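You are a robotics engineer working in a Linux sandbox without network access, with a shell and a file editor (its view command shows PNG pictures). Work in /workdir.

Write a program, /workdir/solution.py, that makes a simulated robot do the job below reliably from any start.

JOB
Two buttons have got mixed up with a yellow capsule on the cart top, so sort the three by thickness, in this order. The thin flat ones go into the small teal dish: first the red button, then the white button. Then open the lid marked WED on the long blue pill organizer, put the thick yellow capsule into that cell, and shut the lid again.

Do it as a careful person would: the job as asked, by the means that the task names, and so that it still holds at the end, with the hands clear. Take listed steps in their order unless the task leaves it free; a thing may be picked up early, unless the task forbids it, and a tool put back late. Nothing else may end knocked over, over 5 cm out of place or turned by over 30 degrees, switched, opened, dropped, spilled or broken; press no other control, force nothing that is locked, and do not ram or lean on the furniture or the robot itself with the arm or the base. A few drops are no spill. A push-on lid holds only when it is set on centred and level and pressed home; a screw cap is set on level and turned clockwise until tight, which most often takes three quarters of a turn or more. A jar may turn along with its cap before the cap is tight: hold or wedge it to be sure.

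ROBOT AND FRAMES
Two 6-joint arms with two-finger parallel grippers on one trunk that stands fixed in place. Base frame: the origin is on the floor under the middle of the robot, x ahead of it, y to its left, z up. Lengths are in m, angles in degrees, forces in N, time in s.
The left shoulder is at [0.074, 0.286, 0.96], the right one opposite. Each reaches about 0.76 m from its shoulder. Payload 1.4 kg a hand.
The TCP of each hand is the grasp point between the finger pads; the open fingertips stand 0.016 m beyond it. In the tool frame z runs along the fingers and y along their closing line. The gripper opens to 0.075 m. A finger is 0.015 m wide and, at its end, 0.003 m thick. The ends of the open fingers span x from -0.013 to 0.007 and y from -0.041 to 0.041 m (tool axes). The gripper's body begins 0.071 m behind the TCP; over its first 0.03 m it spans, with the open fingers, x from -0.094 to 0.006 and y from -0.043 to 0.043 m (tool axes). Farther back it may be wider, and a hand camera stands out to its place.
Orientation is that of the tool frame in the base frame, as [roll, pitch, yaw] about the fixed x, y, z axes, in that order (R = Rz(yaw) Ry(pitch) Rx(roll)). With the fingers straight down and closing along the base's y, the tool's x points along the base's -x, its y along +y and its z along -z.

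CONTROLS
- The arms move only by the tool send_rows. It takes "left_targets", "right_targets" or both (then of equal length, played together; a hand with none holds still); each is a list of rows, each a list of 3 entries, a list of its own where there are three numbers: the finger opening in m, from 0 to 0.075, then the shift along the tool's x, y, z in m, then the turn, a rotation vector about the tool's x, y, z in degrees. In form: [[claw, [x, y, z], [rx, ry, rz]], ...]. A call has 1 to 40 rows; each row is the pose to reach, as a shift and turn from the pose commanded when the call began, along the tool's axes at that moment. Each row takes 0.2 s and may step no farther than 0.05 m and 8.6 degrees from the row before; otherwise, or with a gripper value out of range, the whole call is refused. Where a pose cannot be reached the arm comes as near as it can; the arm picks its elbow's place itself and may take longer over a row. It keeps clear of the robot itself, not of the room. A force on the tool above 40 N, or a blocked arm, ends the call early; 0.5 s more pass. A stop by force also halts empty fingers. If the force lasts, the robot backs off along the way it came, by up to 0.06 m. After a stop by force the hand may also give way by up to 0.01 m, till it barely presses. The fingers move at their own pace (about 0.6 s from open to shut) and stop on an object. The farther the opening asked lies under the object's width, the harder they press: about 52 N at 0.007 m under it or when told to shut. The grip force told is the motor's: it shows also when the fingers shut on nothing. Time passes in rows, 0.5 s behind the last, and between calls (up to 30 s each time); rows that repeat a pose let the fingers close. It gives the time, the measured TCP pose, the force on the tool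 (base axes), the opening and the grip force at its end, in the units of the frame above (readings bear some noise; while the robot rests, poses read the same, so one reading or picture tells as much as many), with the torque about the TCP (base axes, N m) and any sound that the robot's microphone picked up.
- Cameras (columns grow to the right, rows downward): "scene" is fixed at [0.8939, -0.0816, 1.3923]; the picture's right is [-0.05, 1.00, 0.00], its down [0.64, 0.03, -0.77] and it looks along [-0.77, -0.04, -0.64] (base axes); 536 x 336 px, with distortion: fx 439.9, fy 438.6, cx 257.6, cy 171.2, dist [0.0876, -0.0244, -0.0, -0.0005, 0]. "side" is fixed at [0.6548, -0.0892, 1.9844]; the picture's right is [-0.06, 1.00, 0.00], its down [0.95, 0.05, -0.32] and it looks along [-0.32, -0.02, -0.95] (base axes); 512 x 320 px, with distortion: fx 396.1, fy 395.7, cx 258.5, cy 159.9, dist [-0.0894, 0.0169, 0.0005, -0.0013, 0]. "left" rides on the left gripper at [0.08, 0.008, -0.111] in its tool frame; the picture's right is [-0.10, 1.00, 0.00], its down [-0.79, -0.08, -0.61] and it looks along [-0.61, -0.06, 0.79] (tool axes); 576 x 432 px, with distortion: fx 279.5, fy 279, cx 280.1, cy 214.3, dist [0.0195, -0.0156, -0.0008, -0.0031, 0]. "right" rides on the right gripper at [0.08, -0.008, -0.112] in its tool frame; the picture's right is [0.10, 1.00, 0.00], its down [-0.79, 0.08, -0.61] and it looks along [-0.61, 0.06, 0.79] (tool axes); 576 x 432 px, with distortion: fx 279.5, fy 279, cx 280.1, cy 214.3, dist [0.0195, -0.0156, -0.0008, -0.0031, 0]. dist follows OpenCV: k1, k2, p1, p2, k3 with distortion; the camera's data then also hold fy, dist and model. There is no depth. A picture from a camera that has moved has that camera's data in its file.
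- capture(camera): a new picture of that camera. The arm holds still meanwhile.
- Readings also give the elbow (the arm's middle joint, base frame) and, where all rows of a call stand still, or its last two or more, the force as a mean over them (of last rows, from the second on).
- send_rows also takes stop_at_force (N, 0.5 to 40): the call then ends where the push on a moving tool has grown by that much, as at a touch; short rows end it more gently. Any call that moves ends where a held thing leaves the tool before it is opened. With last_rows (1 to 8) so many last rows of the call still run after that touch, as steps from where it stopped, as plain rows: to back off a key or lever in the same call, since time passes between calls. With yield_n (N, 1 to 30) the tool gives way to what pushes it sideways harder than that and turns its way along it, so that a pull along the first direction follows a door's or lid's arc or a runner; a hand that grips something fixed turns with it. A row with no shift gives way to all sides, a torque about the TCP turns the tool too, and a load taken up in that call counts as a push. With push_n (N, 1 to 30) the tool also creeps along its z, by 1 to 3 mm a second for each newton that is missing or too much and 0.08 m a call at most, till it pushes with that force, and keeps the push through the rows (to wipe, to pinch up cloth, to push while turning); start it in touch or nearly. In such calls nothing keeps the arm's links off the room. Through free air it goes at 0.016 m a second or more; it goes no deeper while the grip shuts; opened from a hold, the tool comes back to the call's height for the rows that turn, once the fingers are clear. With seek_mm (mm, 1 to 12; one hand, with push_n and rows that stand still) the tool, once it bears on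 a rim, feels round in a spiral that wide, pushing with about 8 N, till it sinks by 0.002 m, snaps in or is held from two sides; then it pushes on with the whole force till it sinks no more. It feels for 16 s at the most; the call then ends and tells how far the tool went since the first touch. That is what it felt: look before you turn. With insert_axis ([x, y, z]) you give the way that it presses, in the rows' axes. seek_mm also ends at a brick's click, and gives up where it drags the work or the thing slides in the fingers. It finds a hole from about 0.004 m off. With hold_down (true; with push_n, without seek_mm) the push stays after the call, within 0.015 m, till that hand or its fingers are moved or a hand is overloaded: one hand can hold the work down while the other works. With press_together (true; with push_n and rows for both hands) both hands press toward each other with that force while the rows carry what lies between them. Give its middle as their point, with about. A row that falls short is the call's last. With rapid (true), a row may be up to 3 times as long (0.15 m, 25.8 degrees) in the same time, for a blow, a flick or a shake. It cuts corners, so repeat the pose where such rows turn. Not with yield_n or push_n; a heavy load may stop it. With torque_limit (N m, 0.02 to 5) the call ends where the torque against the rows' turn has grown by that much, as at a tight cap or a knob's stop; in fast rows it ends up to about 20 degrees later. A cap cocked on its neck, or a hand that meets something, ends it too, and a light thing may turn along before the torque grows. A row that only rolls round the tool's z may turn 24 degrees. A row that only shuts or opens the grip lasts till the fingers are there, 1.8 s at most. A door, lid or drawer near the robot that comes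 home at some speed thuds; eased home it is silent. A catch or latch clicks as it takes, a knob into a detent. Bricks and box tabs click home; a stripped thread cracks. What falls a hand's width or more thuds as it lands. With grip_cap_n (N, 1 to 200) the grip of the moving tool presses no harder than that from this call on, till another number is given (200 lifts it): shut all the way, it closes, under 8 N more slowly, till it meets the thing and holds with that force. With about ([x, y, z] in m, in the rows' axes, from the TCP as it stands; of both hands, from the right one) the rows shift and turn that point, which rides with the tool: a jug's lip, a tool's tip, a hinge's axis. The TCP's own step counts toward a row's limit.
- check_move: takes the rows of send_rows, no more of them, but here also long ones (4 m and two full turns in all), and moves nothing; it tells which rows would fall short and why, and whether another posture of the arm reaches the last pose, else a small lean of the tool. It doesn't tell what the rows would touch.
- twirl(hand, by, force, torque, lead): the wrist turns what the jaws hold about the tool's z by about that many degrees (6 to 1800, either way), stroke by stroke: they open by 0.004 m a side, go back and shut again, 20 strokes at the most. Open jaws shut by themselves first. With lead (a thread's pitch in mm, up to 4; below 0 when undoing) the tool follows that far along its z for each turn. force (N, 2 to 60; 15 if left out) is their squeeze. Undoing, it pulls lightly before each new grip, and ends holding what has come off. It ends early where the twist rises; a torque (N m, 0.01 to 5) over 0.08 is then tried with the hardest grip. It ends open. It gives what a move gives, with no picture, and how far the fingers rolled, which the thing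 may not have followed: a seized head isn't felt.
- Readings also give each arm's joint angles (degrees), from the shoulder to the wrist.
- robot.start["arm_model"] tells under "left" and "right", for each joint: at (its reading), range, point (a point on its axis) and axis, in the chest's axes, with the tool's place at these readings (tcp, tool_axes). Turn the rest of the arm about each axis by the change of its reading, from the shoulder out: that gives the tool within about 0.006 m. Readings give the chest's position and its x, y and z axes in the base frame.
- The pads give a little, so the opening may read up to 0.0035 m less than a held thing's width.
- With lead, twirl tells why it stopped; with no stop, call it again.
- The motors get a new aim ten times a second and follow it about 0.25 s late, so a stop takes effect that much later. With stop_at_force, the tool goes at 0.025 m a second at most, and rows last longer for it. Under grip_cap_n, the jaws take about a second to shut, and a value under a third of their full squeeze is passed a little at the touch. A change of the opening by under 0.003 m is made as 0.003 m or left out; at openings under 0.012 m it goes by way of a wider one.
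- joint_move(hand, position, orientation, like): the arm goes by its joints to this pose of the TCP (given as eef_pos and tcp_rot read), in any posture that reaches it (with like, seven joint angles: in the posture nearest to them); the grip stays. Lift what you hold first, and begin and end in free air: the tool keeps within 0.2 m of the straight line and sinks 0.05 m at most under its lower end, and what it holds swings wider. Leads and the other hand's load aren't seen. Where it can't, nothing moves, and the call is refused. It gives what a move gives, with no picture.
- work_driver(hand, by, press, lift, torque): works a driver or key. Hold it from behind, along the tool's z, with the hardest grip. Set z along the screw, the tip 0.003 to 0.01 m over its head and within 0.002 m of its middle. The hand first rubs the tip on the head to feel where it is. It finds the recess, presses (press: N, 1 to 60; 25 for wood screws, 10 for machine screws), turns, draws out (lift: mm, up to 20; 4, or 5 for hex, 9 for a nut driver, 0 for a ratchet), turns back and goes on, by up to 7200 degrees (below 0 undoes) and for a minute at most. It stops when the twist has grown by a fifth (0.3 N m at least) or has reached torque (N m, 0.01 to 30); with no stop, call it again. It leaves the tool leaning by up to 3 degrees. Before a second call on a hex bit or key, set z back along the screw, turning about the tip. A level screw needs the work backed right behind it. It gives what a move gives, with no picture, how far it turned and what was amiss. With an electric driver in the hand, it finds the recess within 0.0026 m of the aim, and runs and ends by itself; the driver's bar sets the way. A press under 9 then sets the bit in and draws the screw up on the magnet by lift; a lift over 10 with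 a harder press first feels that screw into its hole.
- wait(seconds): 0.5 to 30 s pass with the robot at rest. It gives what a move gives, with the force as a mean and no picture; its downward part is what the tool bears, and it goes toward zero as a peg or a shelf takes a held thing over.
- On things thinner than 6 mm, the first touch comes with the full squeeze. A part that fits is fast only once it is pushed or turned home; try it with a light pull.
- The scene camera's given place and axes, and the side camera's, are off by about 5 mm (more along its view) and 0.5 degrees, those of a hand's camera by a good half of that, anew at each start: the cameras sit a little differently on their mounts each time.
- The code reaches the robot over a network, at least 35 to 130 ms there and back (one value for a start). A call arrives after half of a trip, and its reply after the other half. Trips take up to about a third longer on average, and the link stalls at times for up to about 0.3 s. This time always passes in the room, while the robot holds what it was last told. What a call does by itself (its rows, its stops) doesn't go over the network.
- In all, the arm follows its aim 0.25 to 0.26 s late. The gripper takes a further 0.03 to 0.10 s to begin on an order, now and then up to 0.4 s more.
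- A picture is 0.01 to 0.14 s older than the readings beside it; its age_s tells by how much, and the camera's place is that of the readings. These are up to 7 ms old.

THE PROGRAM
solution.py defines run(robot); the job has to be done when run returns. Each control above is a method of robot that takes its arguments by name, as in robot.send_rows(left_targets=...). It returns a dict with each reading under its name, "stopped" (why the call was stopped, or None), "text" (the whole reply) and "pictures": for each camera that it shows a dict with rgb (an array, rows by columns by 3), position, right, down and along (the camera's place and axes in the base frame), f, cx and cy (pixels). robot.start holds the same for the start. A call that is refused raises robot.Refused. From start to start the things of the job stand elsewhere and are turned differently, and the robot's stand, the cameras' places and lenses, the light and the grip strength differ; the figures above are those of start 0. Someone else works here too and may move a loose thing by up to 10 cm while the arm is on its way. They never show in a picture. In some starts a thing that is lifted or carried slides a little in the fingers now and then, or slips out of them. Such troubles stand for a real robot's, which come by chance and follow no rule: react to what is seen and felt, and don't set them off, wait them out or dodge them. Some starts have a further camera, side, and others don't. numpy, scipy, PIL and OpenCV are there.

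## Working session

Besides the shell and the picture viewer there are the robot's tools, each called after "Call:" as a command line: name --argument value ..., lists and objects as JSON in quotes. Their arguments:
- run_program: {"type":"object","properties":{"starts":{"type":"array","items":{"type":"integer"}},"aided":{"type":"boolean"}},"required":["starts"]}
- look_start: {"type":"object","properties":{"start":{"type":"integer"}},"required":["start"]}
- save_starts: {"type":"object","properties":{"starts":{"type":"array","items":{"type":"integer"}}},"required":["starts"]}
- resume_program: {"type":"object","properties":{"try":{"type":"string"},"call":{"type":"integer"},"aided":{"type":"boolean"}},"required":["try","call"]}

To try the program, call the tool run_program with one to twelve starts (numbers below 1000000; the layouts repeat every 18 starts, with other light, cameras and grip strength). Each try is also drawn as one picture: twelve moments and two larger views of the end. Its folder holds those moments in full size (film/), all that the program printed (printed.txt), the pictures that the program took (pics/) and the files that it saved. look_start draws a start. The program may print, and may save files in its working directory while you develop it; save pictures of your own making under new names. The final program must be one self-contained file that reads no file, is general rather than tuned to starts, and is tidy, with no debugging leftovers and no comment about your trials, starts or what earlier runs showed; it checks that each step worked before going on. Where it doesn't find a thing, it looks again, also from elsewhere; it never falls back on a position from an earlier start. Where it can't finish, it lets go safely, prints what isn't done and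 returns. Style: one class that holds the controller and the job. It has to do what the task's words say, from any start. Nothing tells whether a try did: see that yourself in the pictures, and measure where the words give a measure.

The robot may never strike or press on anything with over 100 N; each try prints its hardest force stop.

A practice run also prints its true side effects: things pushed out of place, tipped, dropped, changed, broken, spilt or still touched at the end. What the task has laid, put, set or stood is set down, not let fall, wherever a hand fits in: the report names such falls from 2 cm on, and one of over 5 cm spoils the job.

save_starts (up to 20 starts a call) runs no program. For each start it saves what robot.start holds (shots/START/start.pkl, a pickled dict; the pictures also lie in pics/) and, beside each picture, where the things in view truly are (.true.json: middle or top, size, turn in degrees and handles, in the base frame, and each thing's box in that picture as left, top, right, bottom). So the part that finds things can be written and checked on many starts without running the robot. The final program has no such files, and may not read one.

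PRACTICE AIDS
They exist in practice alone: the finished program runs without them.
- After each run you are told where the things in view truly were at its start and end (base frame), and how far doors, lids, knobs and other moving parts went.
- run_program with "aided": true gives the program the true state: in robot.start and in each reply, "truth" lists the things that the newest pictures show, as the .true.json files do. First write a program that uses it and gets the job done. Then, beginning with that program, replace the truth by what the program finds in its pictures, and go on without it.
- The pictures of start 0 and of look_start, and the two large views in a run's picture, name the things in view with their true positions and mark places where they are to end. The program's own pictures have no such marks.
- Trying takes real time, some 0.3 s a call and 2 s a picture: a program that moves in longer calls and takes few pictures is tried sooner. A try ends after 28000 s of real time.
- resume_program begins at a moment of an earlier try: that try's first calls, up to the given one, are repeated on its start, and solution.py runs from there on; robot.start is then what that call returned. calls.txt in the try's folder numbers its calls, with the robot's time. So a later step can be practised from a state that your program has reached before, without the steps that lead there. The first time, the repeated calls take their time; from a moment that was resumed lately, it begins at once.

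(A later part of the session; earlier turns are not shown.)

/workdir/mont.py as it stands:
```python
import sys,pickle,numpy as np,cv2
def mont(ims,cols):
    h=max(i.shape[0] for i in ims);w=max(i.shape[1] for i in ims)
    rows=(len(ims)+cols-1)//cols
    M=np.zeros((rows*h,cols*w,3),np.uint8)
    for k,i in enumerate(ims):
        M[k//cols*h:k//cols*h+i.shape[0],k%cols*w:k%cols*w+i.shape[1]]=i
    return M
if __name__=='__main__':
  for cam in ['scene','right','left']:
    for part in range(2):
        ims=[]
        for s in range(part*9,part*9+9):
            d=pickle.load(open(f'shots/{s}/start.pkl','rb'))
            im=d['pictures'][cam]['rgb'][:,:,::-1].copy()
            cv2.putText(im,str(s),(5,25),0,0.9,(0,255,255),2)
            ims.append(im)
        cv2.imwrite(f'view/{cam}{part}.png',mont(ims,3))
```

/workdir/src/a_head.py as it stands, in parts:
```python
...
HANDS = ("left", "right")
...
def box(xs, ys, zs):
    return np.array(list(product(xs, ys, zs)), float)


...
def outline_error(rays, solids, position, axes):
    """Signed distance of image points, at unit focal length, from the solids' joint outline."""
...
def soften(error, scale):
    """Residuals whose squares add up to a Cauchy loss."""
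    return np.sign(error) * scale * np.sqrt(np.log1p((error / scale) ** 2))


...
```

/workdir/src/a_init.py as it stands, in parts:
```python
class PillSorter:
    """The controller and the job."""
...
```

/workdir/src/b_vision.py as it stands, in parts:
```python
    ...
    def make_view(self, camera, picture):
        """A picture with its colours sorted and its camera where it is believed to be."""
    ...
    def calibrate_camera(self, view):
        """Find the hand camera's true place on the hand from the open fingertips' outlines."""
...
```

View /workdir/view/a.png

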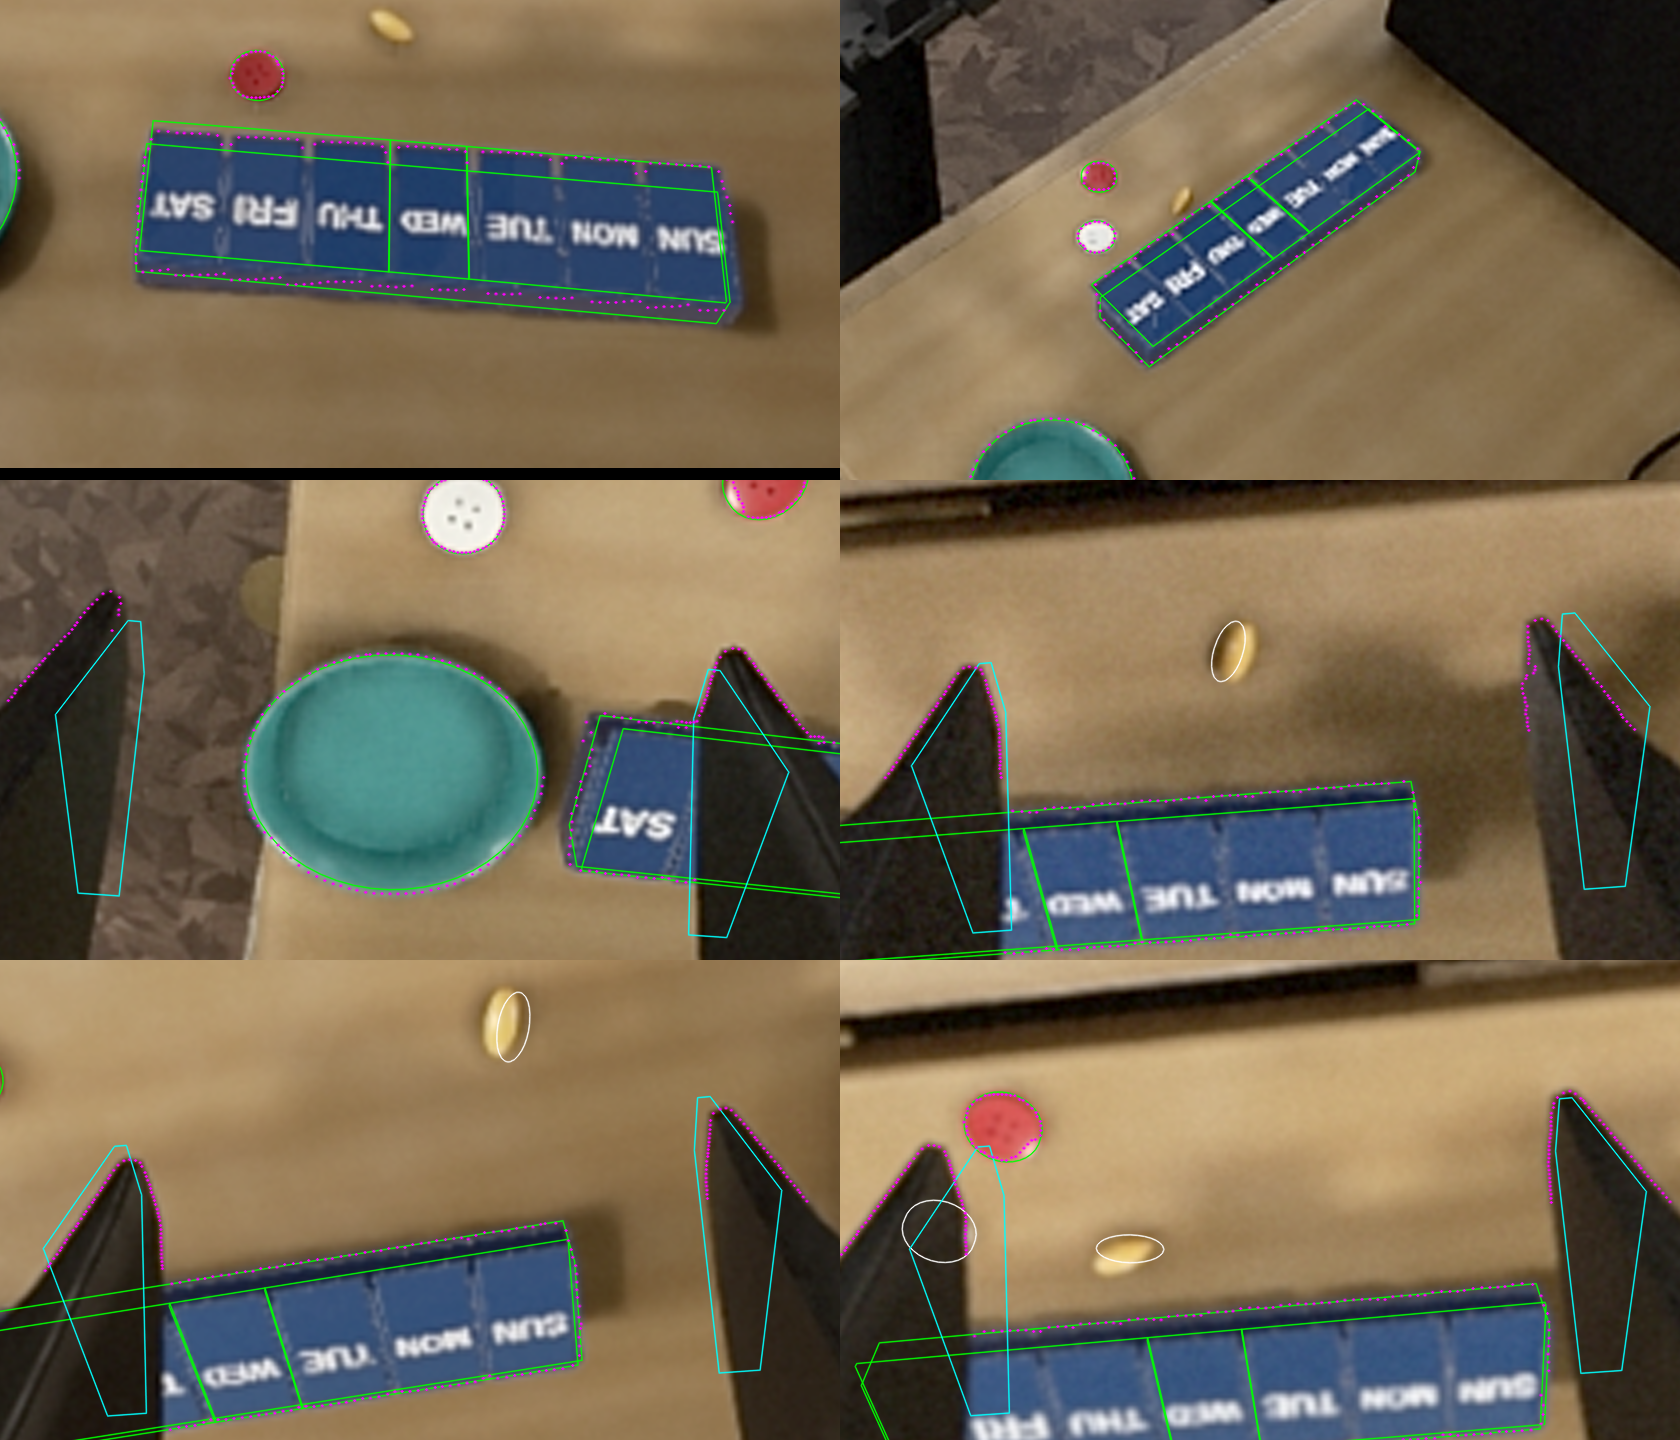

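```bash
cd /workdir; cat > t.py <<'E'
__name__='x'
exec(open('tv.py').read());exec(open('draw.py').read())
np.set_printoptions(precision=2)
D=[];ims=[]
for s in sorted(map(int,os.listdir('shots'))):
    d=pickle.load(open(f'shots/{s}/start.pkl','rb'))
    c=PillSorter(SimpleNamespace(start=d))
    for cam in HANDS:
        v=c.make_view(cam,d['pictures'][cam]); c.calibrate_camera(v)
        if hasattr(v,'tipdebug') and all(n>50 and f>0.4 for n,f in v.tipdebug[1]): D.append((c.arms[cam],v.tipdebug[2],cam,s))
        if np.abs(c.arms[cam].camera_given-[0.08,0.008 if cam=='left' else -0.008,-0.1113]).max()>0.0007: print(s,cam,c.arms[cam].camera_given*1000)
print(len(D))
def tips(g):
    x0,x1,f0,f1,t0,t1,i0=g/1000
    return [np.r_[box((f0,x0),(s*(0.0375+i0),s*(0.0375+t0)),(0.016,)),box((f1,x1),(s*0.0375,s*(0.0375+t1)),(0.016-0.022,))] for s in (-1,1)]
def err(sh,g,d):
    a,rays=d[:2]
    return np.concatenate([outline_error(r,[t],a.camera_given+sh/1000,a.camera_axes)*280 for r,t in zip(rays,tips(g))])
g0=np.array([5,5,-3,-23,2.5,5.5,0.]);g=g0.copy()
S=np.zeros((len(D),3))
from scipy.sparse import lil_matrix
def res(x,w):
    g=x[:7];S=x[7:].reshape(-1,3)
    return np.concatenate([np.r_[soften(err(s,g,d),w),s/1.5] for s,d in zip(S,D)]+[(g-g0)*np.array([.1,.1,.3,.1,.1,.1,20])])
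ns=[sum(map(len,d[1]))+3 for d in D]; J=lil_matrix((sum(ns)+7,7+3*len(D)),dtype=int); J[:,:7]=1; k=0
for i,n in enumerate(ns): J[k:k+n,7+3*i:10+3*i]=1; k+=n
x=np.r_[g,S.ravel()]
for w in (5,1,0.5): x=least_squares(res,x,args=(w,),jac_sparsity=J,max_nfev=40).x
g=x[:7];S=x[7:].reshape(-1,3)
print(g,S.mean(0),S.std(0))
for cam in HANDS: print(cam,S[[d[2]==cam for d in D]].mean(0),sum(d[2]==cam for d in D))
print([round(np.median(abs(err(s,g,d))),2) for s,d in zip(S,D)])
E
python3 t.py
```

```text
0 left [  80.04    6.13 -110.89]
0 right [  80.82   -8.22 -111.18]
1 left [  79.72    6.09 -111.2 ]
2 left [  81.51    8.12 -110.99]
3 left [  79.31    6.55 -110.72]
4 left [  78.63    6.75 -110.89]
5 left [  80.61    9.7  -111.04]
5 right [  79.64   -7.25 -111.35]
6 left [  79.09    8.39 -111.23]
7 left [  79.76    9.2  -110.71]
8 left [  78.66    8.35 -111.18]
9 left [  81.42    8.99 -111.11]
10 left [  79.64    9.9  -110.89]
10 right [  79.12   -7.39 -111.2 ]
11 left [  78.93    9.44 -111.23]
11 right [  79.04   -7.22 -111.46]
12 left [  78.73    8.44 -110.97]
13 left [  79.53    9.34 -111.11]
14 left [  81.13    8.79 -111.16]
15 left [  80.24    6.25 -111.29]
16 left [  80.35    6.81 -111.15]
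17 left [  78.95    7.02 -111.14]
100 left [  79.45    9.6  -110.93]
101 left [  79.04    8.7  -111.03]
102 left [  82.08    6.87 -111.21]
102 right [  80.8    -7.78 -111.22]
103 left [  80.43    9.63 -111.02]
104 left [  81.45    7.45 -111.03]
104 right [  80.86   -7.26 -111.3 ]
105 left [  80.22    9.29 -111.34]
106 left [  81.84    8.15 -111.06]
107 left [  82.05    7.4  -111.16]
107 right [  80.81   -7.98 -111.18]
108 left [  78.42    7.77 -111.01]
109 left [  80.25    6.   -110.94]
110 left [  78.55    8.86 -111.09]
110 right [  79.09   -7.37 -111.17]
111 left [  80.51    6.44 -111.12]
112 left [  78.62    6.76 -110.94]
113 left [  80.42    6.05 -110.86]
114 left [  78.91    7.18 -111.3 ]
115 left [  79.03    7.64 -111.48]
116 left [  79.59    9.62 -111.39]
117 left [  78.21    8.54 -110.81]
118 left [  78.73    7.03 -111.3 ]
119 left [  80.19    8.9  -111.26]
119 right [  79.72   -7.24 -111.2 ]
120 left [  79.91    9.39 -111.05]
120 right [  79.61   -7.28 -111.51]
121 left [  79.71    6.64 -111.06]
122 left [  79.25    6.86 -111.1 ]
123 left [  79.55    9.7  -111.18]
123 right [  79.42   -7.2  -111.22]
124 left [  81.04    8.85 -110.95]
124 right [  80.04   -7.21 -111.21]
125 left [  80.89    6.82 -111.21]
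126 left [  78.96    9.32 -110.94]
126 right [  79.21   -7.62 -111.13]
127 left [  78.63    8.66 -111.18]
128 left [  80.45    6.41 -110.95]
129 left [  81.51    6.83 -111.  ]
129 right [  80.83   -7.75 -111.29]
130 left [  78.85    7.71 -111.33]
131 left [  81.57    7.77 -110.88]
131 right [  80.54   -7.05 -111.45]
132 left [  78.6     6.64 -111.03]
133 left [  79.34    6.41 -111.1 ]
134 left [  80.9     7.48 -110.82]
134 right [  80.7    -7.68 -111.26]
135 left [  80.41    6.33 -110.9 ]
136 left [  78.93    7.81 -111.2 ]
137 left [  81.21    9.38 -111.11]
138 left [  80.12    9.58 -110.57]
139 left [  81.4     8.87 -110.73]
139 right [  80.33   -7.25 -111.51]
37
[  5.18   3.65  -5.69 -28.22   2.6    7.86   0.07] [0.02 0.68 0.8 ] [3.54 1.88 2.91]
left [0.3  0.67 0.63] 18
right [-0.25  0.68  0.97] 19
[np.float64(0.17), np.float64(0.07), np.float64(0.24), np.float64(0.41), np.float64(0.24), np.float64(0.12), np.float64(0.23), np.float64(0.11), np.float64(0.16), np.float64(0.14), np.float64(0.21), np.float64(0.23), np.float64(0.08), np.float64(0.15), np.float64(0.11), np.float64(0.13), np.float64(0.22), np.float64(0.27), np.float64(0.11), np.float64(0.14), np.float64(0.11), np.float64(0.12), np.float64(0.15), np.float64(0.12), np.float64(0.19), np.float64(0.25), np.float64(0.12), np.float64(0.17), np.float64(0.15), np.float64(0.12), np.float64(0.11), np.float64(0.28), np.float64(0.12), np.float64(0.1), np.float64(0.25), np.float64(0.22), np.float64(0.14)]
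```

```bash
cd /workdir && ls -la . src exp runs && cat src/a_head.py src/a_init.py
```

```text
.:
total 14884
drwxr-xr-x  9 agent agent     4096 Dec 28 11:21 .
drwxr-xr-x 22 root  root      4096 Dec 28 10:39 ..
-rw-r--r--  1 agent agent 15159335 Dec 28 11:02 cal0.pkl
-rw-r--r--  1 agent agent     1251 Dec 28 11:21 draw.py
drwxr-xr-x  2 agent agent     4096 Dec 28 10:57 exp
-rw-r--r--  1 agent agent     3916 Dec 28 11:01 fit.py
-rw-r--r--  1 agent agent      635 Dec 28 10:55 m.py
-rw-r--r--  1 agent agent      724 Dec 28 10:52 mont.py
drwxr-xr-x  2 agent agent     4096 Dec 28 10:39 pics
drwxr-xr-x  4 agent agent     4096 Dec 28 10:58 runs
drwxr-xr-x 60 agent agent     4096 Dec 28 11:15 shots
-rw-r--r--  1 agent agent     5308 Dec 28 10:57 solution.py
drwxr-xr-x  2 agent agent     4096 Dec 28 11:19 src
drwxr-xr-x  3 agent agent     4096 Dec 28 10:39 start0
-rw-r--r--  1 agent agent     1731 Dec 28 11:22 t.py
-rw-r--r--  1 agent agent      727 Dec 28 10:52 tools_sum.py
-rw-r--r--  1 agent agent     1839 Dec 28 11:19 tv.py
drwxr-xr-x  2 agent agent     4096 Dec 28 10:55 view

exp:
total 24
drwxr-xr-x 2 agent agent 4096 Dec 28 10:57 .
drwxr-xr-x 9 agent agent 4096 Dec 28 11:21 ..
-rw-r--r-- 1 agent agent  993 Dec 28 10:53 e1.py
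-rw-r--r-- 1 agent agent 1492 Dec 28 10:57 e2.py
-rw-r--r-- 1 agent agent 1355 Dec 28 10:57 kin.py
-rw-r--r-- 1 agent agent 2461 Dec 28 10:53 lib.py

runs:
total 16
drwxr-xr-x 4 agent agent 4096 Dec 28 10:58 .
drwxr-xr-x 9 agent agent 4096 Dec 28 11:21 ..
drwxr-xr-x 4 agent agent 4096 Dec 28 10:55 002_start0
drwxr-xr-x 4 agent agent 4096 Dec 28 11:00 003_start0

src:
total 36
drwxr-xr-x 2 agent agent  4096 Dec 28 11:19 .
drwxr-xr-x 9 agent agent  4096 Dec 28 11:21 ..
-rw-r--r-- 1 agent agent  7868 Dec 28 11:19 a_head.py
-rw-r--r-- 1 agent agent  1591 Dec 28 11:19 a_init.py
-rw-r--r-- 1 agent agent 14337 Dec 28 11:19 b_vision.py
"""Put two buttons into a dish and a capsule into the WED cell of a pill organizer.

The arms' readings are off by millimetres and degrees, so every picture is used twice: the
outlines of the known shapes tell where the things are, and also where the camera truly is.
Lengths are in metres and angles in degrees.
"""
from itertools import product
from types import SimpleNamespace

import cv2
import numpy as np
from scipy import ndimage
from scipy.optimize import least_squares
from scipy.spatial.transform import Rotation

HANDS = ("left", "right")
RED, WHITE, CAPSULE, DISH, ORGANIZER = "red button", "white button", "capsule", "dish", "organizer"
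SMALL = (RED, WHITE, CAPSULE)
DAYS = ("SUN", "MON", "TUE", "WED", "THU", "FRI", "SAT")
UP = np.array([0.0, 0.0, 1.0])

# The organizer's frame: origin under its middle, x toward the hinges, y along the row of cells.
BODY = np.array([0.025, 0.126, 0.024])
CELL_PITCH, CELL_FLOOR = 0.0357, 0.004
LID_LENGTH, LID_WIDTH, LID_TOP = 0.0613, 0.034, 0.0256
HINGE_X, HINGE_Z = 0.0255, 0.025
BUTTON_RADIUS, BUTTON_HEIGHT = 0.0126, 0.003
CAPSULE_RADII = np.array([0.012, 0.005, 0.005])
DISH_RADIUS, DISH_FOOT, DISH_HEIGHT, DISH_FLOOR = 0.0502, 0.034, 0.0202, 0.006

# A finger's sections: depth behind its end, far edge in the tool's x, and thickness.
FINGER_END, FINGER_EDGE = 0.016, 0.005
FINGER = ((0.0, -0.003, 0.0016), (0.022, -0.023, 0.0052), (0.045, -0.046, 0.015),
          (0.06, -0.07, 0.021), (0.071, -0.094, 0.025))


def turn(axis, degrees):
    return Rotation.from_euler(axis, degrees, degrees=True).as_matrix()


def from_vector(degrees):
    return cv2.Rodrigues(np.radians(np.asarray(degrees, float)))[0]


def to_vector(matrix):
    return Rotation.from_matrix(matrix).as_rotvec(degrees=True)


def box(xs, ys, zs):
    return np.array(list(product(xs, ys, zs)), float)


def ring(radius, height, count=32):
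    angle = np.arange(count) * 2 * np.pi / count
    return np.c_[radius * np.cos(angle), radius * np.sin(angle), np.full(count, height)]


def ellipsoid(radii):
    slices = [ring(np.sin(a), np.cos(a), 20) for a in np.linspace(0.05, np.pi - 0.05, 15)]
    return np.concatenate(slices)[:, ::-1] * radii


SOLIDS = {
    RED: np.r_[ring(BUTTON_RADIUS, 0), ring(BUTTON_RADIUS, BUTTON_HEIGHT)],
    WHITE: np.r_[ring(BUTTON_RADIUS, 0), ring(BUTTON_RADIUS, BUTTON_HEIGHT)],
    CAPSULE: ellipsoid(CAPSULE_RADII) + CAPSULE_RADII[2] * UP,
    DISH: np.r_[ring(DISH_FOOT, 0, 48), ring(DISH_RADIUS, DISH_HEIGHT, 48)],
}


def organizer_solids(cell_y, lid_angle):
    """The body, the shut lids on either side of a cell, and that cell's lid."""
    front, end = HINGE_X - LID_LENGTH, 3 * CELL_PITCH + LID_WIDTH / 2
    lid = box((-LID_LENGTH, 0), (cell_y - LID_WIDTH / 2, cell_y + LID_WIDTH / 2),
              (BODY[2] - HINGE_Z, LID_TOP - HINGE_Z))
    solids = [box((-BODY[0], BODY[0]), (-BODY[1], BODY[1]), (0, BODY[2])),
              lid @ turn("y", lid_angle).T + [HINGE_X, 0, HINGE_Z]]
    for side in (-1, 1):
        solids.append(box((front, HINGE_X), (cell_y + side * LID_WIDTH / 2, side * end),
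                          (BODY[2], LID_TOP)))
    return solids


def fingertip_solids(gap):
    return [np.concatenate([box((far, FINGER_EDGE), (side * gap / 2, side * (gap / 2 + thick)),
                                (FINGER_END - depth,)) for depth, far, thick in FINGER[:2]])
            for side in (-1, 1)]


def silhouette(solid, position, axes):
    local = (solid - position) @ axes
    flat = local[:, :2] / np.maximum(local[:, 2:], 0.01)
    return flat[cv2.convexHull(flat.astype(np.float32), returnPoints=False).ravel()]


def outline_error(rays, solids, position, axes):
    """Signed distance of image points, at unit focal length, from the solids' joint outline."""
    error = np.full(len(rays), np.inf)
    for solid in solids:
        hull = silhouette(solid, position, axes)
        edge = np.roll(hull, -1, 0) - hull
        normal = np.c_[edge[:, 1], -edge[:, 0]] / np.linalg.norm(edge, axis=1)[:, None]
        error = np.minimum(error, (rays @ normal.T - (normal * hull).sum(1)).max(1))
    return error


def soften(error, scale):
    """Residuals whose squares add up to a Cauchy loss."""
    return np.sign(error) * scale * np.sqrt(np.log1p((error / scale) ** 2))


def trace(mask, score, backdrop, reach=2.5):
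    """Subpixel points on the rim of a mask, where a trusted backdrop lies outside of it."""
    contours = cv2.findContours(mask.astype(np.uint8), cv2.RETR_EXTERNAL, cv2.CHAIN_APPROX_NONE)[0]
    if not contours:
        return np.zeros((0, 2))
    rim = np.concatenate(contours).reshape(-1, 2)
    smooth = cv2.GaussianBlur(mask.astype(np.float32), (0, 0), 1.5)
    normal = -np.c_[cv2.Sobel(smooth, -1, 1, 0)[rim[:, 1], rim[:, 0]],
                    cv2.Sobel(smooth, -1, 0, 1)[rim[:, 1], rim[:, 0]]]
    normal /= np.linalg.norm(normal, axis=1)[:, None] + 1e-9
    steps = np.linspace(-reach, reach + 1, 15)
    across = rim[:, None] + normal[:, None] * steps[:, None]
    value = ndimage.map_coordinates(score, [across[..., 1], across[..., 0]], order=1, mode="nearest")
    inside, outside = value[:, :2].mean(1), value[:, -2:].mean(1)
    share = np.clip((value - outside[:, None]) / (inside - outside + 1e-9)[:, None], 0, 1)
    offset = steps[0] + ((share[:, 1:] + share[:, :-1]) / 2 * np.diff(steps)).sum(1)
    beyond = rim + normal * (reach + 1.5)
    trusted = ndimage.map_coordinates(backdrop.astype(np.uint8), beyond.T[::-1], order=0) > 0
    return (rim + normal * offset[:, None])[trusted & (inside > outside) & normal.any(1)]


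def to_rays(view, pixels):
    if len(pixels) == 0:
        return np.zeros((0, 2))
    pixels = np.array(pixels, float).reshape(-1, 1, 2)
    return cv2.undistortPoints(pixels, view.matrix, view.dist).reshape(-1, 2)


def to_pixels(view, points):
    """Where points of the room show in a view; far outside it if they can't be seen."""
    local = (np.asarray(points, float) - view.position) @ view.axes
    x, y = np.moveaxis(local[..., :2] / np.maximum(local[..., 2:], 1e-3), -1, 0)
    k1, k2, p1, p2, k3 = view.dist
    r2 = x * x + y * y
    gain = 1 + r2 * (k1 + r2 * (k2 + r2 * k3))
    bent = np.stack([x * gain + 2 * p1 * x * y + p2 * (r2 + 2 * x * x),
                     y * gain + 2 * p2 * x * y + p1 * (r2 + 2 * y * y)], -1)
    pixels = bent * np.diag(view.matrix)[:2] + view.matrix[:2, 2]
    return np.where((r2 < 2.5)[..., None], pixels, -1e4)


def on_level(view, rays, height):
    """Where rays meet a level plane; very far off if they pass above it."""
    way = np.c_[rays, np.ones(len(rays))] @ view.axes.T
    return view.position + way * ((height - view.position[2]) / np.minimum(way[:, 2:], -1e-4))


def sample(view, image, points):
    """An image's values at a two-dimensional array of points of the room."""
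    pixels = to_pixels(view, points).astype(np.float32)
    return cv2.remap(image.astype(np.float32), pixels[..., 0], pixels[..., 1], cv2.INTER_LINEAR)


def grid(xs, ys, height):
    return np.stack(np.broadcast_arrays(xs[:, None], ys[None, :], height), -1)


def colours(rgb):
    """Masks of the colours that matter, and for each thing a score that is high on it."""
    red, green, blue = np.moveaxis(rgb, -1, 0)
    r, g, b = np.moveaxis(cv2.GaussianBlur(rgb, (0, 0), 0.8), -1, 0)
    total = r + g + b + 15
    masks = {
        "wood": ((r - b) / total > 0.05) & (r > 40) & (g > 0.5 * r) & (g < 1.05 * r),
        ORGANIZER: ((b - r) / total > 0.08) & ((b - g) / total > 0.07),
        DISH: ((g - r) / total > 0.07) & ((b - g) / total < 0.05) & (b > 0.65 * g),
        RED: ((r - g) / total > 0.24) & ((g - b) / total < 0.1),
    }
    scores = {
        ORGANIZER: blue - red,
        DISH: green + blue - 2 * red,
        RED: red - 2 * green + blue / 2,
        WHITE: rgb.min(2),
        CAPSULE: (red + green) / 2 - 2 * blue,
    }
    return masks, scores


class PillSorter:
    """The controller and the job."""

    def __init__(self, robot):
        self.robot = robot
        self.reading = dict(robot.start)
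        self.arms = {hand: self.make_arm(hand) for hand in HANDS}
        self.error = {camera: np.zeros(6) for camera in robot.start["pictures"]}
        self.aligned = set()
        self.top = self.reading["chest position"][2] - 0.15
        self.things = {}
        self.cell_y, self.lid_angle = 0.0, 0.0

    def make_arm(self, hand):
        model, picture = self.reading["arm_model"][hand], self.reading["pictures"][hand]
        joints = [k for k, axis in enumerate(model["axis"]) if any(axis)]
        chest, chest_axes = np.array(self.reading["chest position"]), np.array(self.reading["chest axes"])
        position, tool = self.read_pose(hand)
        place = tool.T @ (picture["position"] - position)
        axes = tool.T @ np.array([picture["right"], picture["down"], picture["along"]]).T
        return SimpleNamespace(
            joints=joints, angles=np.array(model["at"])[joints], limits=np.array(model["range"])[joints],
            points=np.array(model["point"])[joints] @ chest_axes + chest,
            axes=np.array(model["axis"])[joints] @ chest_axes, tcp=position, tool=tool,
            camera_given=place, camera_place=place, camera_axes=Rotation.from_matrix(axes).as_matrix(),
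            calibrated=False, gap=self.reading[hand + "_finger_gap"], aim=(position, tool))

    def read_pose(self, hand):
        return np.array(self.reading[hand + "_eef_pos"]), turn("xyz", self.reading[hand + "_tcp_rot"])
```

```bash
cd /workdir && cat src/b_vision.py
```

```text
    # ---- Seeing ----

    def make_view(self, camera, picture):
        """A picture with its colours sorted and its camera where it is believed to be."""
        axes = np.array([picture["right"], picture["down"], picture["along"]], float).T
        view = SimpleNamespace(
            camera=camera, rgb=picture["rgb"].astype(np.float32), focal=picture["f"],
            matrix=np.array([[picture["f"], 0, picture["cx"]],
                             [0, picture.get("fy", picture["f"]), picture["cy"]], [0, 0, 1]], float),
            dist=np.array(picture.get("dist", np.zeros(5)), float),
            read_axes=Rotation.from_matrix(axes).as_matrix(),
            pivot=np.array(picture["position"], float), lever=np.zeros(3), outlines={})
        if camera in HANDS:
            arm = self.arms[camera]
            tool = view.read_axes @ arm.camera_axes.T
            view.pivot = view.pivot - tool @ arm.camera_given
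            view.lever = tool @ arm.camera_place
        view.masks, view.scores = colours(view.rgb)
        view.position, view.axes = self.camera_pose(view, self.error[camera])
        return view

    @staticmethod
    def camera_pose(view, error):
        """The camera's pose if its readings are off by this shift (mm) and turn."""
        tilt = from_vector(error[3:])
        return view.pivot + error[:3] / 1000 + tilt @ view.lever, tilt @ view.read_axes

    def floor_under(self, name, place):
        return self.top + (DISH_FLOOR if name in SMALL and self.in_dish(place) else 0.0)

    def in_dish(self, place):
        return DISH in self.things and np.hypot(*(place[:2] - self.things[DISH][:2])) < 0.042

    def solids(self, name, place, floor):
        """A thing's convex parts at a place (x, y, yaw)."""
        parts = organizer_solids(self.cell_y, self.lid_angle) if name == ORGANIZER else [SOLIDS[name]]
        spin = from_vector(place[2] * UP)
        return [part @ spin.T + [place[0], place[1], floor] for part in parts]

    def blobs(self, view, name, least_area):
        """Masks of the patches of a thing's colour that could lie within reach, largest first."""
        count, labels, stats, middles = cv2.connectedComponentsWithStats(view.masks[name].astype(np.uint8))
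        spots = on_level(view, to_rays(view, middles), self.top)
        return [labels == k for k in np.argsort(-stats[:, cv2.CC_STAT_AREA])
                if k and stats[k, cv2.CC_STAT_AREA] >= least_area
                and 0.2 < spots[k, 0] < 0.8 and abs(spots[k, 1]) < 0.55]

    def fit_alone(self, view, name, rays, guess, freedom):
        """Fit one thing to an outline. Its size may differ by the freedom, as if seen from
        another height. Gives its place, that size, and the share of the outline that fits."""
        floor = self.floor_under(name, guess)

        def error(v):
            middle = np.array([v[0] / 1000, v[1] / 1000, floor])
            solids = [middle + (s - middle) * (1 + v[3] / 100)
                      for s in self.solids(name, [middle[0], middle[1], v[2]], floor)]
            return outline_error(rays, solids, view.position, view.axes) * view.focal

        values = np.r_[guess[:2] * 1000, guess[2], 0.0]
        for scale in (10.0, 1.5):
            values = least_squares(
                lambda v: np.r_[soften(error(v), scale), v[3] / (100 * freedom), (v[2] - guess[2]) / 100],
                values, xtol=1e-5, ftol=1e-4, max_nfev=25).x
        place = np.r_[values[:2] / 1000, values[2]]
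        return place, 1 + values[3] / 100, np.abs(error(values))

    def perimeter(self, view, name, place):
        solid = np.concatenate(self.solids(name, place, self.floor_under(name, place)))
        hull = silhouette(solid, view.position, view.axes)
        return np.linalg.norm(np.roll(hull, 1, 0) - hull, axis=1).sum() * view.focal

    def find_organizer(self, view):
        blobs = self.blobs(view, ORGANIZER, 120)
        if not blobs:
            return None
        spots = [on_level(view, to_rays(view, np.argwhere(b)[::5, ::-1]), self.top + 0.02)[:, :2]
                 for b in blobs]
        near = [k for k, s in enumerate(spots) if np.hypot(*(s.mean(0) - spots[0].mean(0))) < 0.25]
        mask = np.any([blobs[k] for k in near], 0)
        rays = to_rays(view, trace(mask, view.scores[ORGANIZER], view.masks["wood"])[::2])
        if len(rays) < 40:
            return None
        spots = np.concatenate([spots[k] for k in near]).astype(np.float32)
        corners = cv2.boxPoints(cv2.minAreaRect(spots))
        side = max(corners[1] - corners[0], corners[2] - corners[1], key=np.linalg.norm)
        guesses = [self.things[ORGANIZER]] if ORGANIZER in self.things else []
        guesses.append(np.r_[corners.mean(0), np.degrees(np.arctan2(side[1], side[0])) % 180 - 90])
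        for guess in guesses:
            place, _, error = self.fit_alone(view, ORGANIZER, rays, guess, 0.01)
            if np.percentile(error, 70) < 4:
                return place, rays
        return None

    def find_dish(self, view):
        blobs = self.blobs(view, DISH, 150)
        if not blobs:
            return None
        rays = to_rays(view, trace(blobs[0], view.scores[DISH], view.masks["wood"])[::2])
        if len(rays) < 15:
            return None
        spots = on_level(view, to_rays(view, np.argwhere(blobs[0])[::5, ::-1]), self.top + DISH_HEIGHT)
        place, size, error = self.fit_alone(view, DISH, rays, np.r_[spots.mean(0)[:2], 0], 0.02)
        seen = 2 * (error < 2).sum() / self.perimeter(view, DISH, place)
        return (place, rays) if seen > 0.3 and abs(size - 1) < 0.15 else None

    def spots_that_stand_out(self, view, name):
        """Points on the cart top where a thing's score peaks, with the scores in and around each."""
        middle = self.things[ORGANIZER]
        xs = np.arange(middle[0] - 0.24, middle[0] + 0.22, 0.0015)
        ys = np.arange(middle[1] - 0.45, middle[1] + 0.35, 0.0015)
        points = grid(xs, ys, self.top + 0.004)
        flat = cv2.GaussianBlur(sample(view, np.maximum(view.scores[name], -15), points), (0, 0), 1.2)
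        span = 13 if name == CAPSULE else 23
        around = cv2.morphologyEx(flat, cv2.MORPH_OPEN, cv2.getStructuringElement(cv2.MORPH_ELLIPSE, (span, span)))
        allowed = view.masks[RED] if name == RED else ~(view.masks[RED] | view.masks[ORGANIZER])
        lids = cv2.morphologyEx(view.masks[ORGANIZER].astype(np.uint8), cv2.MORPH_CLOSE, np.ones((9, 9)))
        rise = cv2.GaussianBlur(flat - around, (0, 0), span / 9)
        rise *= sample(view, allowed & (lids == 0), points) > 0.5
        peaks = np.argwhere((rise == ndimage.maximum_filter(rise, span)) & (rise > 8))
        peaks = sorted(map(tuple, peaks), key=lambda p: -rise[p])[:8]
        return [(points[p], flat[p], around[p]) for p in peaks]

    def find_small(self, view, name):
        """The best of the spots whose outline has the size and shape of a small thing."""
        score = view.scores[name]
        smooth = cv2.GaussianBlur(score, (0, 0), 0.8)
        backdrop = view.masks["wood"] | view.masks[DISH]
        best, best_merit = None, 0.0
        for point, inside, outside in self.spots_that_stand_out(view, name):
            column, row = np.round(to_pixels(view, point)).astype(int)
            radius = 0.0125 * view.focal / ((point - view.position) @ view.axes[:, 2])
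            window = np.zeros(score.shape, np.uint8)
            cv2.circle(window, (int(column), int(row)), int(2.2 * radius + 3), 1, -1)
            mask = ndimage.binary_fill_holes((smooth > (inside + outside) / 2) & (window > 0))
            labels = cv2.connectedComponents(mask.astype(np.uint8), connectivity=4)[1]
            label = ndimage.map_coordinates(labels, [[row], [column]], order=0)[0]
            if not label:
                continue
            mask = labels == label
            rays = to_rays(view, trace(mask, score, backdrop, np.clip(radius / 7, 1.5, 2.5)))
            if len(rays) < 10 or not self.has_colour(name, view.rgb[mask].mean(0)):
                continue
            spots = on_level(view, to_rays(view, np.argwhere(mask)[:, ::-1]), point[2])[:, :2]
            lengthwise = np.linalg.eigh(np.cov(spots.T))[1][:, 1]
            guess = np.r_[spots.mean(0), np.degrees(np.arctan2(lengthwise[1], lengthwise[0]))]
            place, size, error = self.fit_alone(view, name, rays, guess, 0.03)
            fits = error < 0.6 + radius / 40
            seen = min(1.0, 1.1 * fits.sum() / self.perimeter(view, name, place))
            merit = (inside - outside) * seen * fits.mean()
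            if seen > 0.42 and fits.mean() > 0.6 and abs(size - 1) < 0.15 and merit > best_merit:
                best, best_merit = (place, rays), merit
            view.debug.append((name, place, size, seen, fits.mean(), inside - outside))
        return best

    @staticmethod
    def has_colour(name, rgb):
        red, green, blue = rgb
        if name == WHITE:
            return rgb.min() > 0.62 * rgb.max() and rgb.min() > 60
        if name == CAPSULE:
            return 0.52 * red < green < 1.05 * red and blue < 0.62 * green
        return green < 0.55 * red

    def adjust(self, view, found, doubt):
        """Fit the camera's error and the found things' places together to their outlines.
        A thing far from where it was last seen counts as moved."""
        names = list(found)
        floors = [self.floor_under(n, found[n][0]) for n in names]
        scale = np.array([1000, 1000, 1])
        before = self.error[view.camera]

        def residuals(values, width):
            position, axes = self.camera_pose(view, values[:6])
            parts = [(values[:6] - before) / np.repeat(doubt, 3)]
            for name, floor, place in zip(names, floors, values[6:].reshape(-1, 3)):
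                first, rays = found[name]
                error = outline_error(rays, self.solids(name, place / scale, floor), position, axes)
                trust = {ORGANIZER: 15, DISH: 4, CAPSULE: 1.5}.get(name, 4)
                parts.append(soften(error * view.focal, width) * trust / np.sqrt(len(rays)))
                shift = place - self.things.get(name, first) * scale
                parts.append(soften(shift[:2] / 3, 1.5) * (name in self.things))
                parts.append([soften(shift[2], 1.5) if name == ORGANIZER else (place[2] - first[2]) / 100])
            return np.concatenate(parts)

        values = np.r_[before, np.concatenate([found[n][0] * scale for n in names])]
        for width in (4.0, 0.8):
            values = least_squares(residuals, values, args=(width,), xtol=1e-5, ftol=1e-4, max_nfev=20).x
        view.position, view.axes = self.camera_pose(view, values[:6])
        places = values[6:].reshape(-1, 3) / scale
        return values[:6], {n: (place, found[n][1]) for n, place in zip(names, places)}

    def measure(self, view, names):
        """Update the camera's error and the places of the big things and these small ones."""
        view.debug = []
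        doubt = (3.0, 1.0) if view.camera in self.aligned else (10.0, 4.0)
        if view.camera not in HANDS:
            doubt = (4.0, 0.4)
        found = {ORGANIZER: self.find_organizer(view), DISH: self.find_dish(view)}
        found = {name: hit for name, hit in found.items() if hit}
        if found:
            _, found = self.adjust(view, found, doubt)
        if ORGANIZER in found:
            self.things.setdefault(ORGANIZER, found[ORGANIZER][0])
            self.aligned.add(view.camera)
        if ORGANIZER in self.things:
            found.update({name: hit for name in names if (hit := self.find_small(view, name))})
        if found:
            self.error[view.camera], found = self.adjust(view, found, doubt)
        for name, (place, rays) in found.items():
            self.things[name], view.outlines[name] = place, rays
        return view

    def measure_top(self, view):
        """Take the cart top's height from how long the organizer looks."""
        hit = self.find_organizer(view)
        if hit:
            size = self.fit_alone(view, ORGANIZER, hit[1], hit[0], 1.0)[1]
            self.top = view.position[2] - (view.position[2] - self.top) / size

    def calibrate_camera(self, view):
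        """Find the hand camera's true place on the hand from the open fingertips' outlines."""
        arm = self.arms[view.camera]
        tips = fingertip_solids(arm.gap)
        red, _, blue = np.moveaxis(view.rgb, -1, 0)
        lit = 2 * red - blue
        tool = SimpleNamespace(matrix=view.matrix, dist=view.dist, position=arm.camera_place, axes=arm.camera_axes)
        outlines = []
        for tip in tips:
            end, root = to_pixels(tool, [tip[:4].mean(0), tip[4:].mean(0)])
            window = np.zeros(lit.shape, np.uint8)
            cv2.circle(window, tuple(int(v) for v in end), 55, 1, -1)
            smooth = cv2.GaussianBlur(lit, (0, 0), 0.8)
            level = np.percentile(smooth[window > 0], [4, 60])
            mask = (smooth < level @ [0.6, 0.4]) & ~view.masks[ORGANIZER] & ~view.masks[DISH] & (window > 0)
            labels = cv2.connectedComponents(cv2.morphologyEx(mask.astype(np.uint8), cv2.MORPH_OPEN, np.ones((2, 2))))[1]
            under = labels[int(root[1]), int(root[0]) - 12:int(root[0]) + 13]
            if not under.any():
                return
            mask = mask & ndimage.binary_dilation(labels == np.bincount(under[under > 0]).argmax())
            rim = trace(mask, -lit, view.masks["wood"] & (smooth > level.mean()))
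            rim = rim[np.linalg.norm(rim - end, axis=1) < 45]
            if len(rim) < 40:
                return
            outlines.append(rim[rim[:, 1] < rim[:, 1].min() + 28])
        rays = [to_rays(view, rim) for rim in outlines]

        def errors(shift):
            return [outline_error(r, [tip], arm.camera_given + shift / 1000, arm.camera_axes) * view.focal
                    for r, tip in zip(rays, tips)]

        shift = np.zeros(3)
        for width in (8.0, 0.8):
            shift = least_squares(lambda s: np.r_[soften(np.concatenate(errors(s)), width), s / 5], shift).x
        view.tipdebug = (shift, [(len(e), (np.abs(e) < 1).mean()) for e in errors(shift)], rays)
        if all((np.abs(e) < 1).sum() > 42 for e in errors(shift)) and np.abs(shift).max() < 12:
            arm.camera_place, arm.calibrated = arm.camera_given + shift / 1000, True
```

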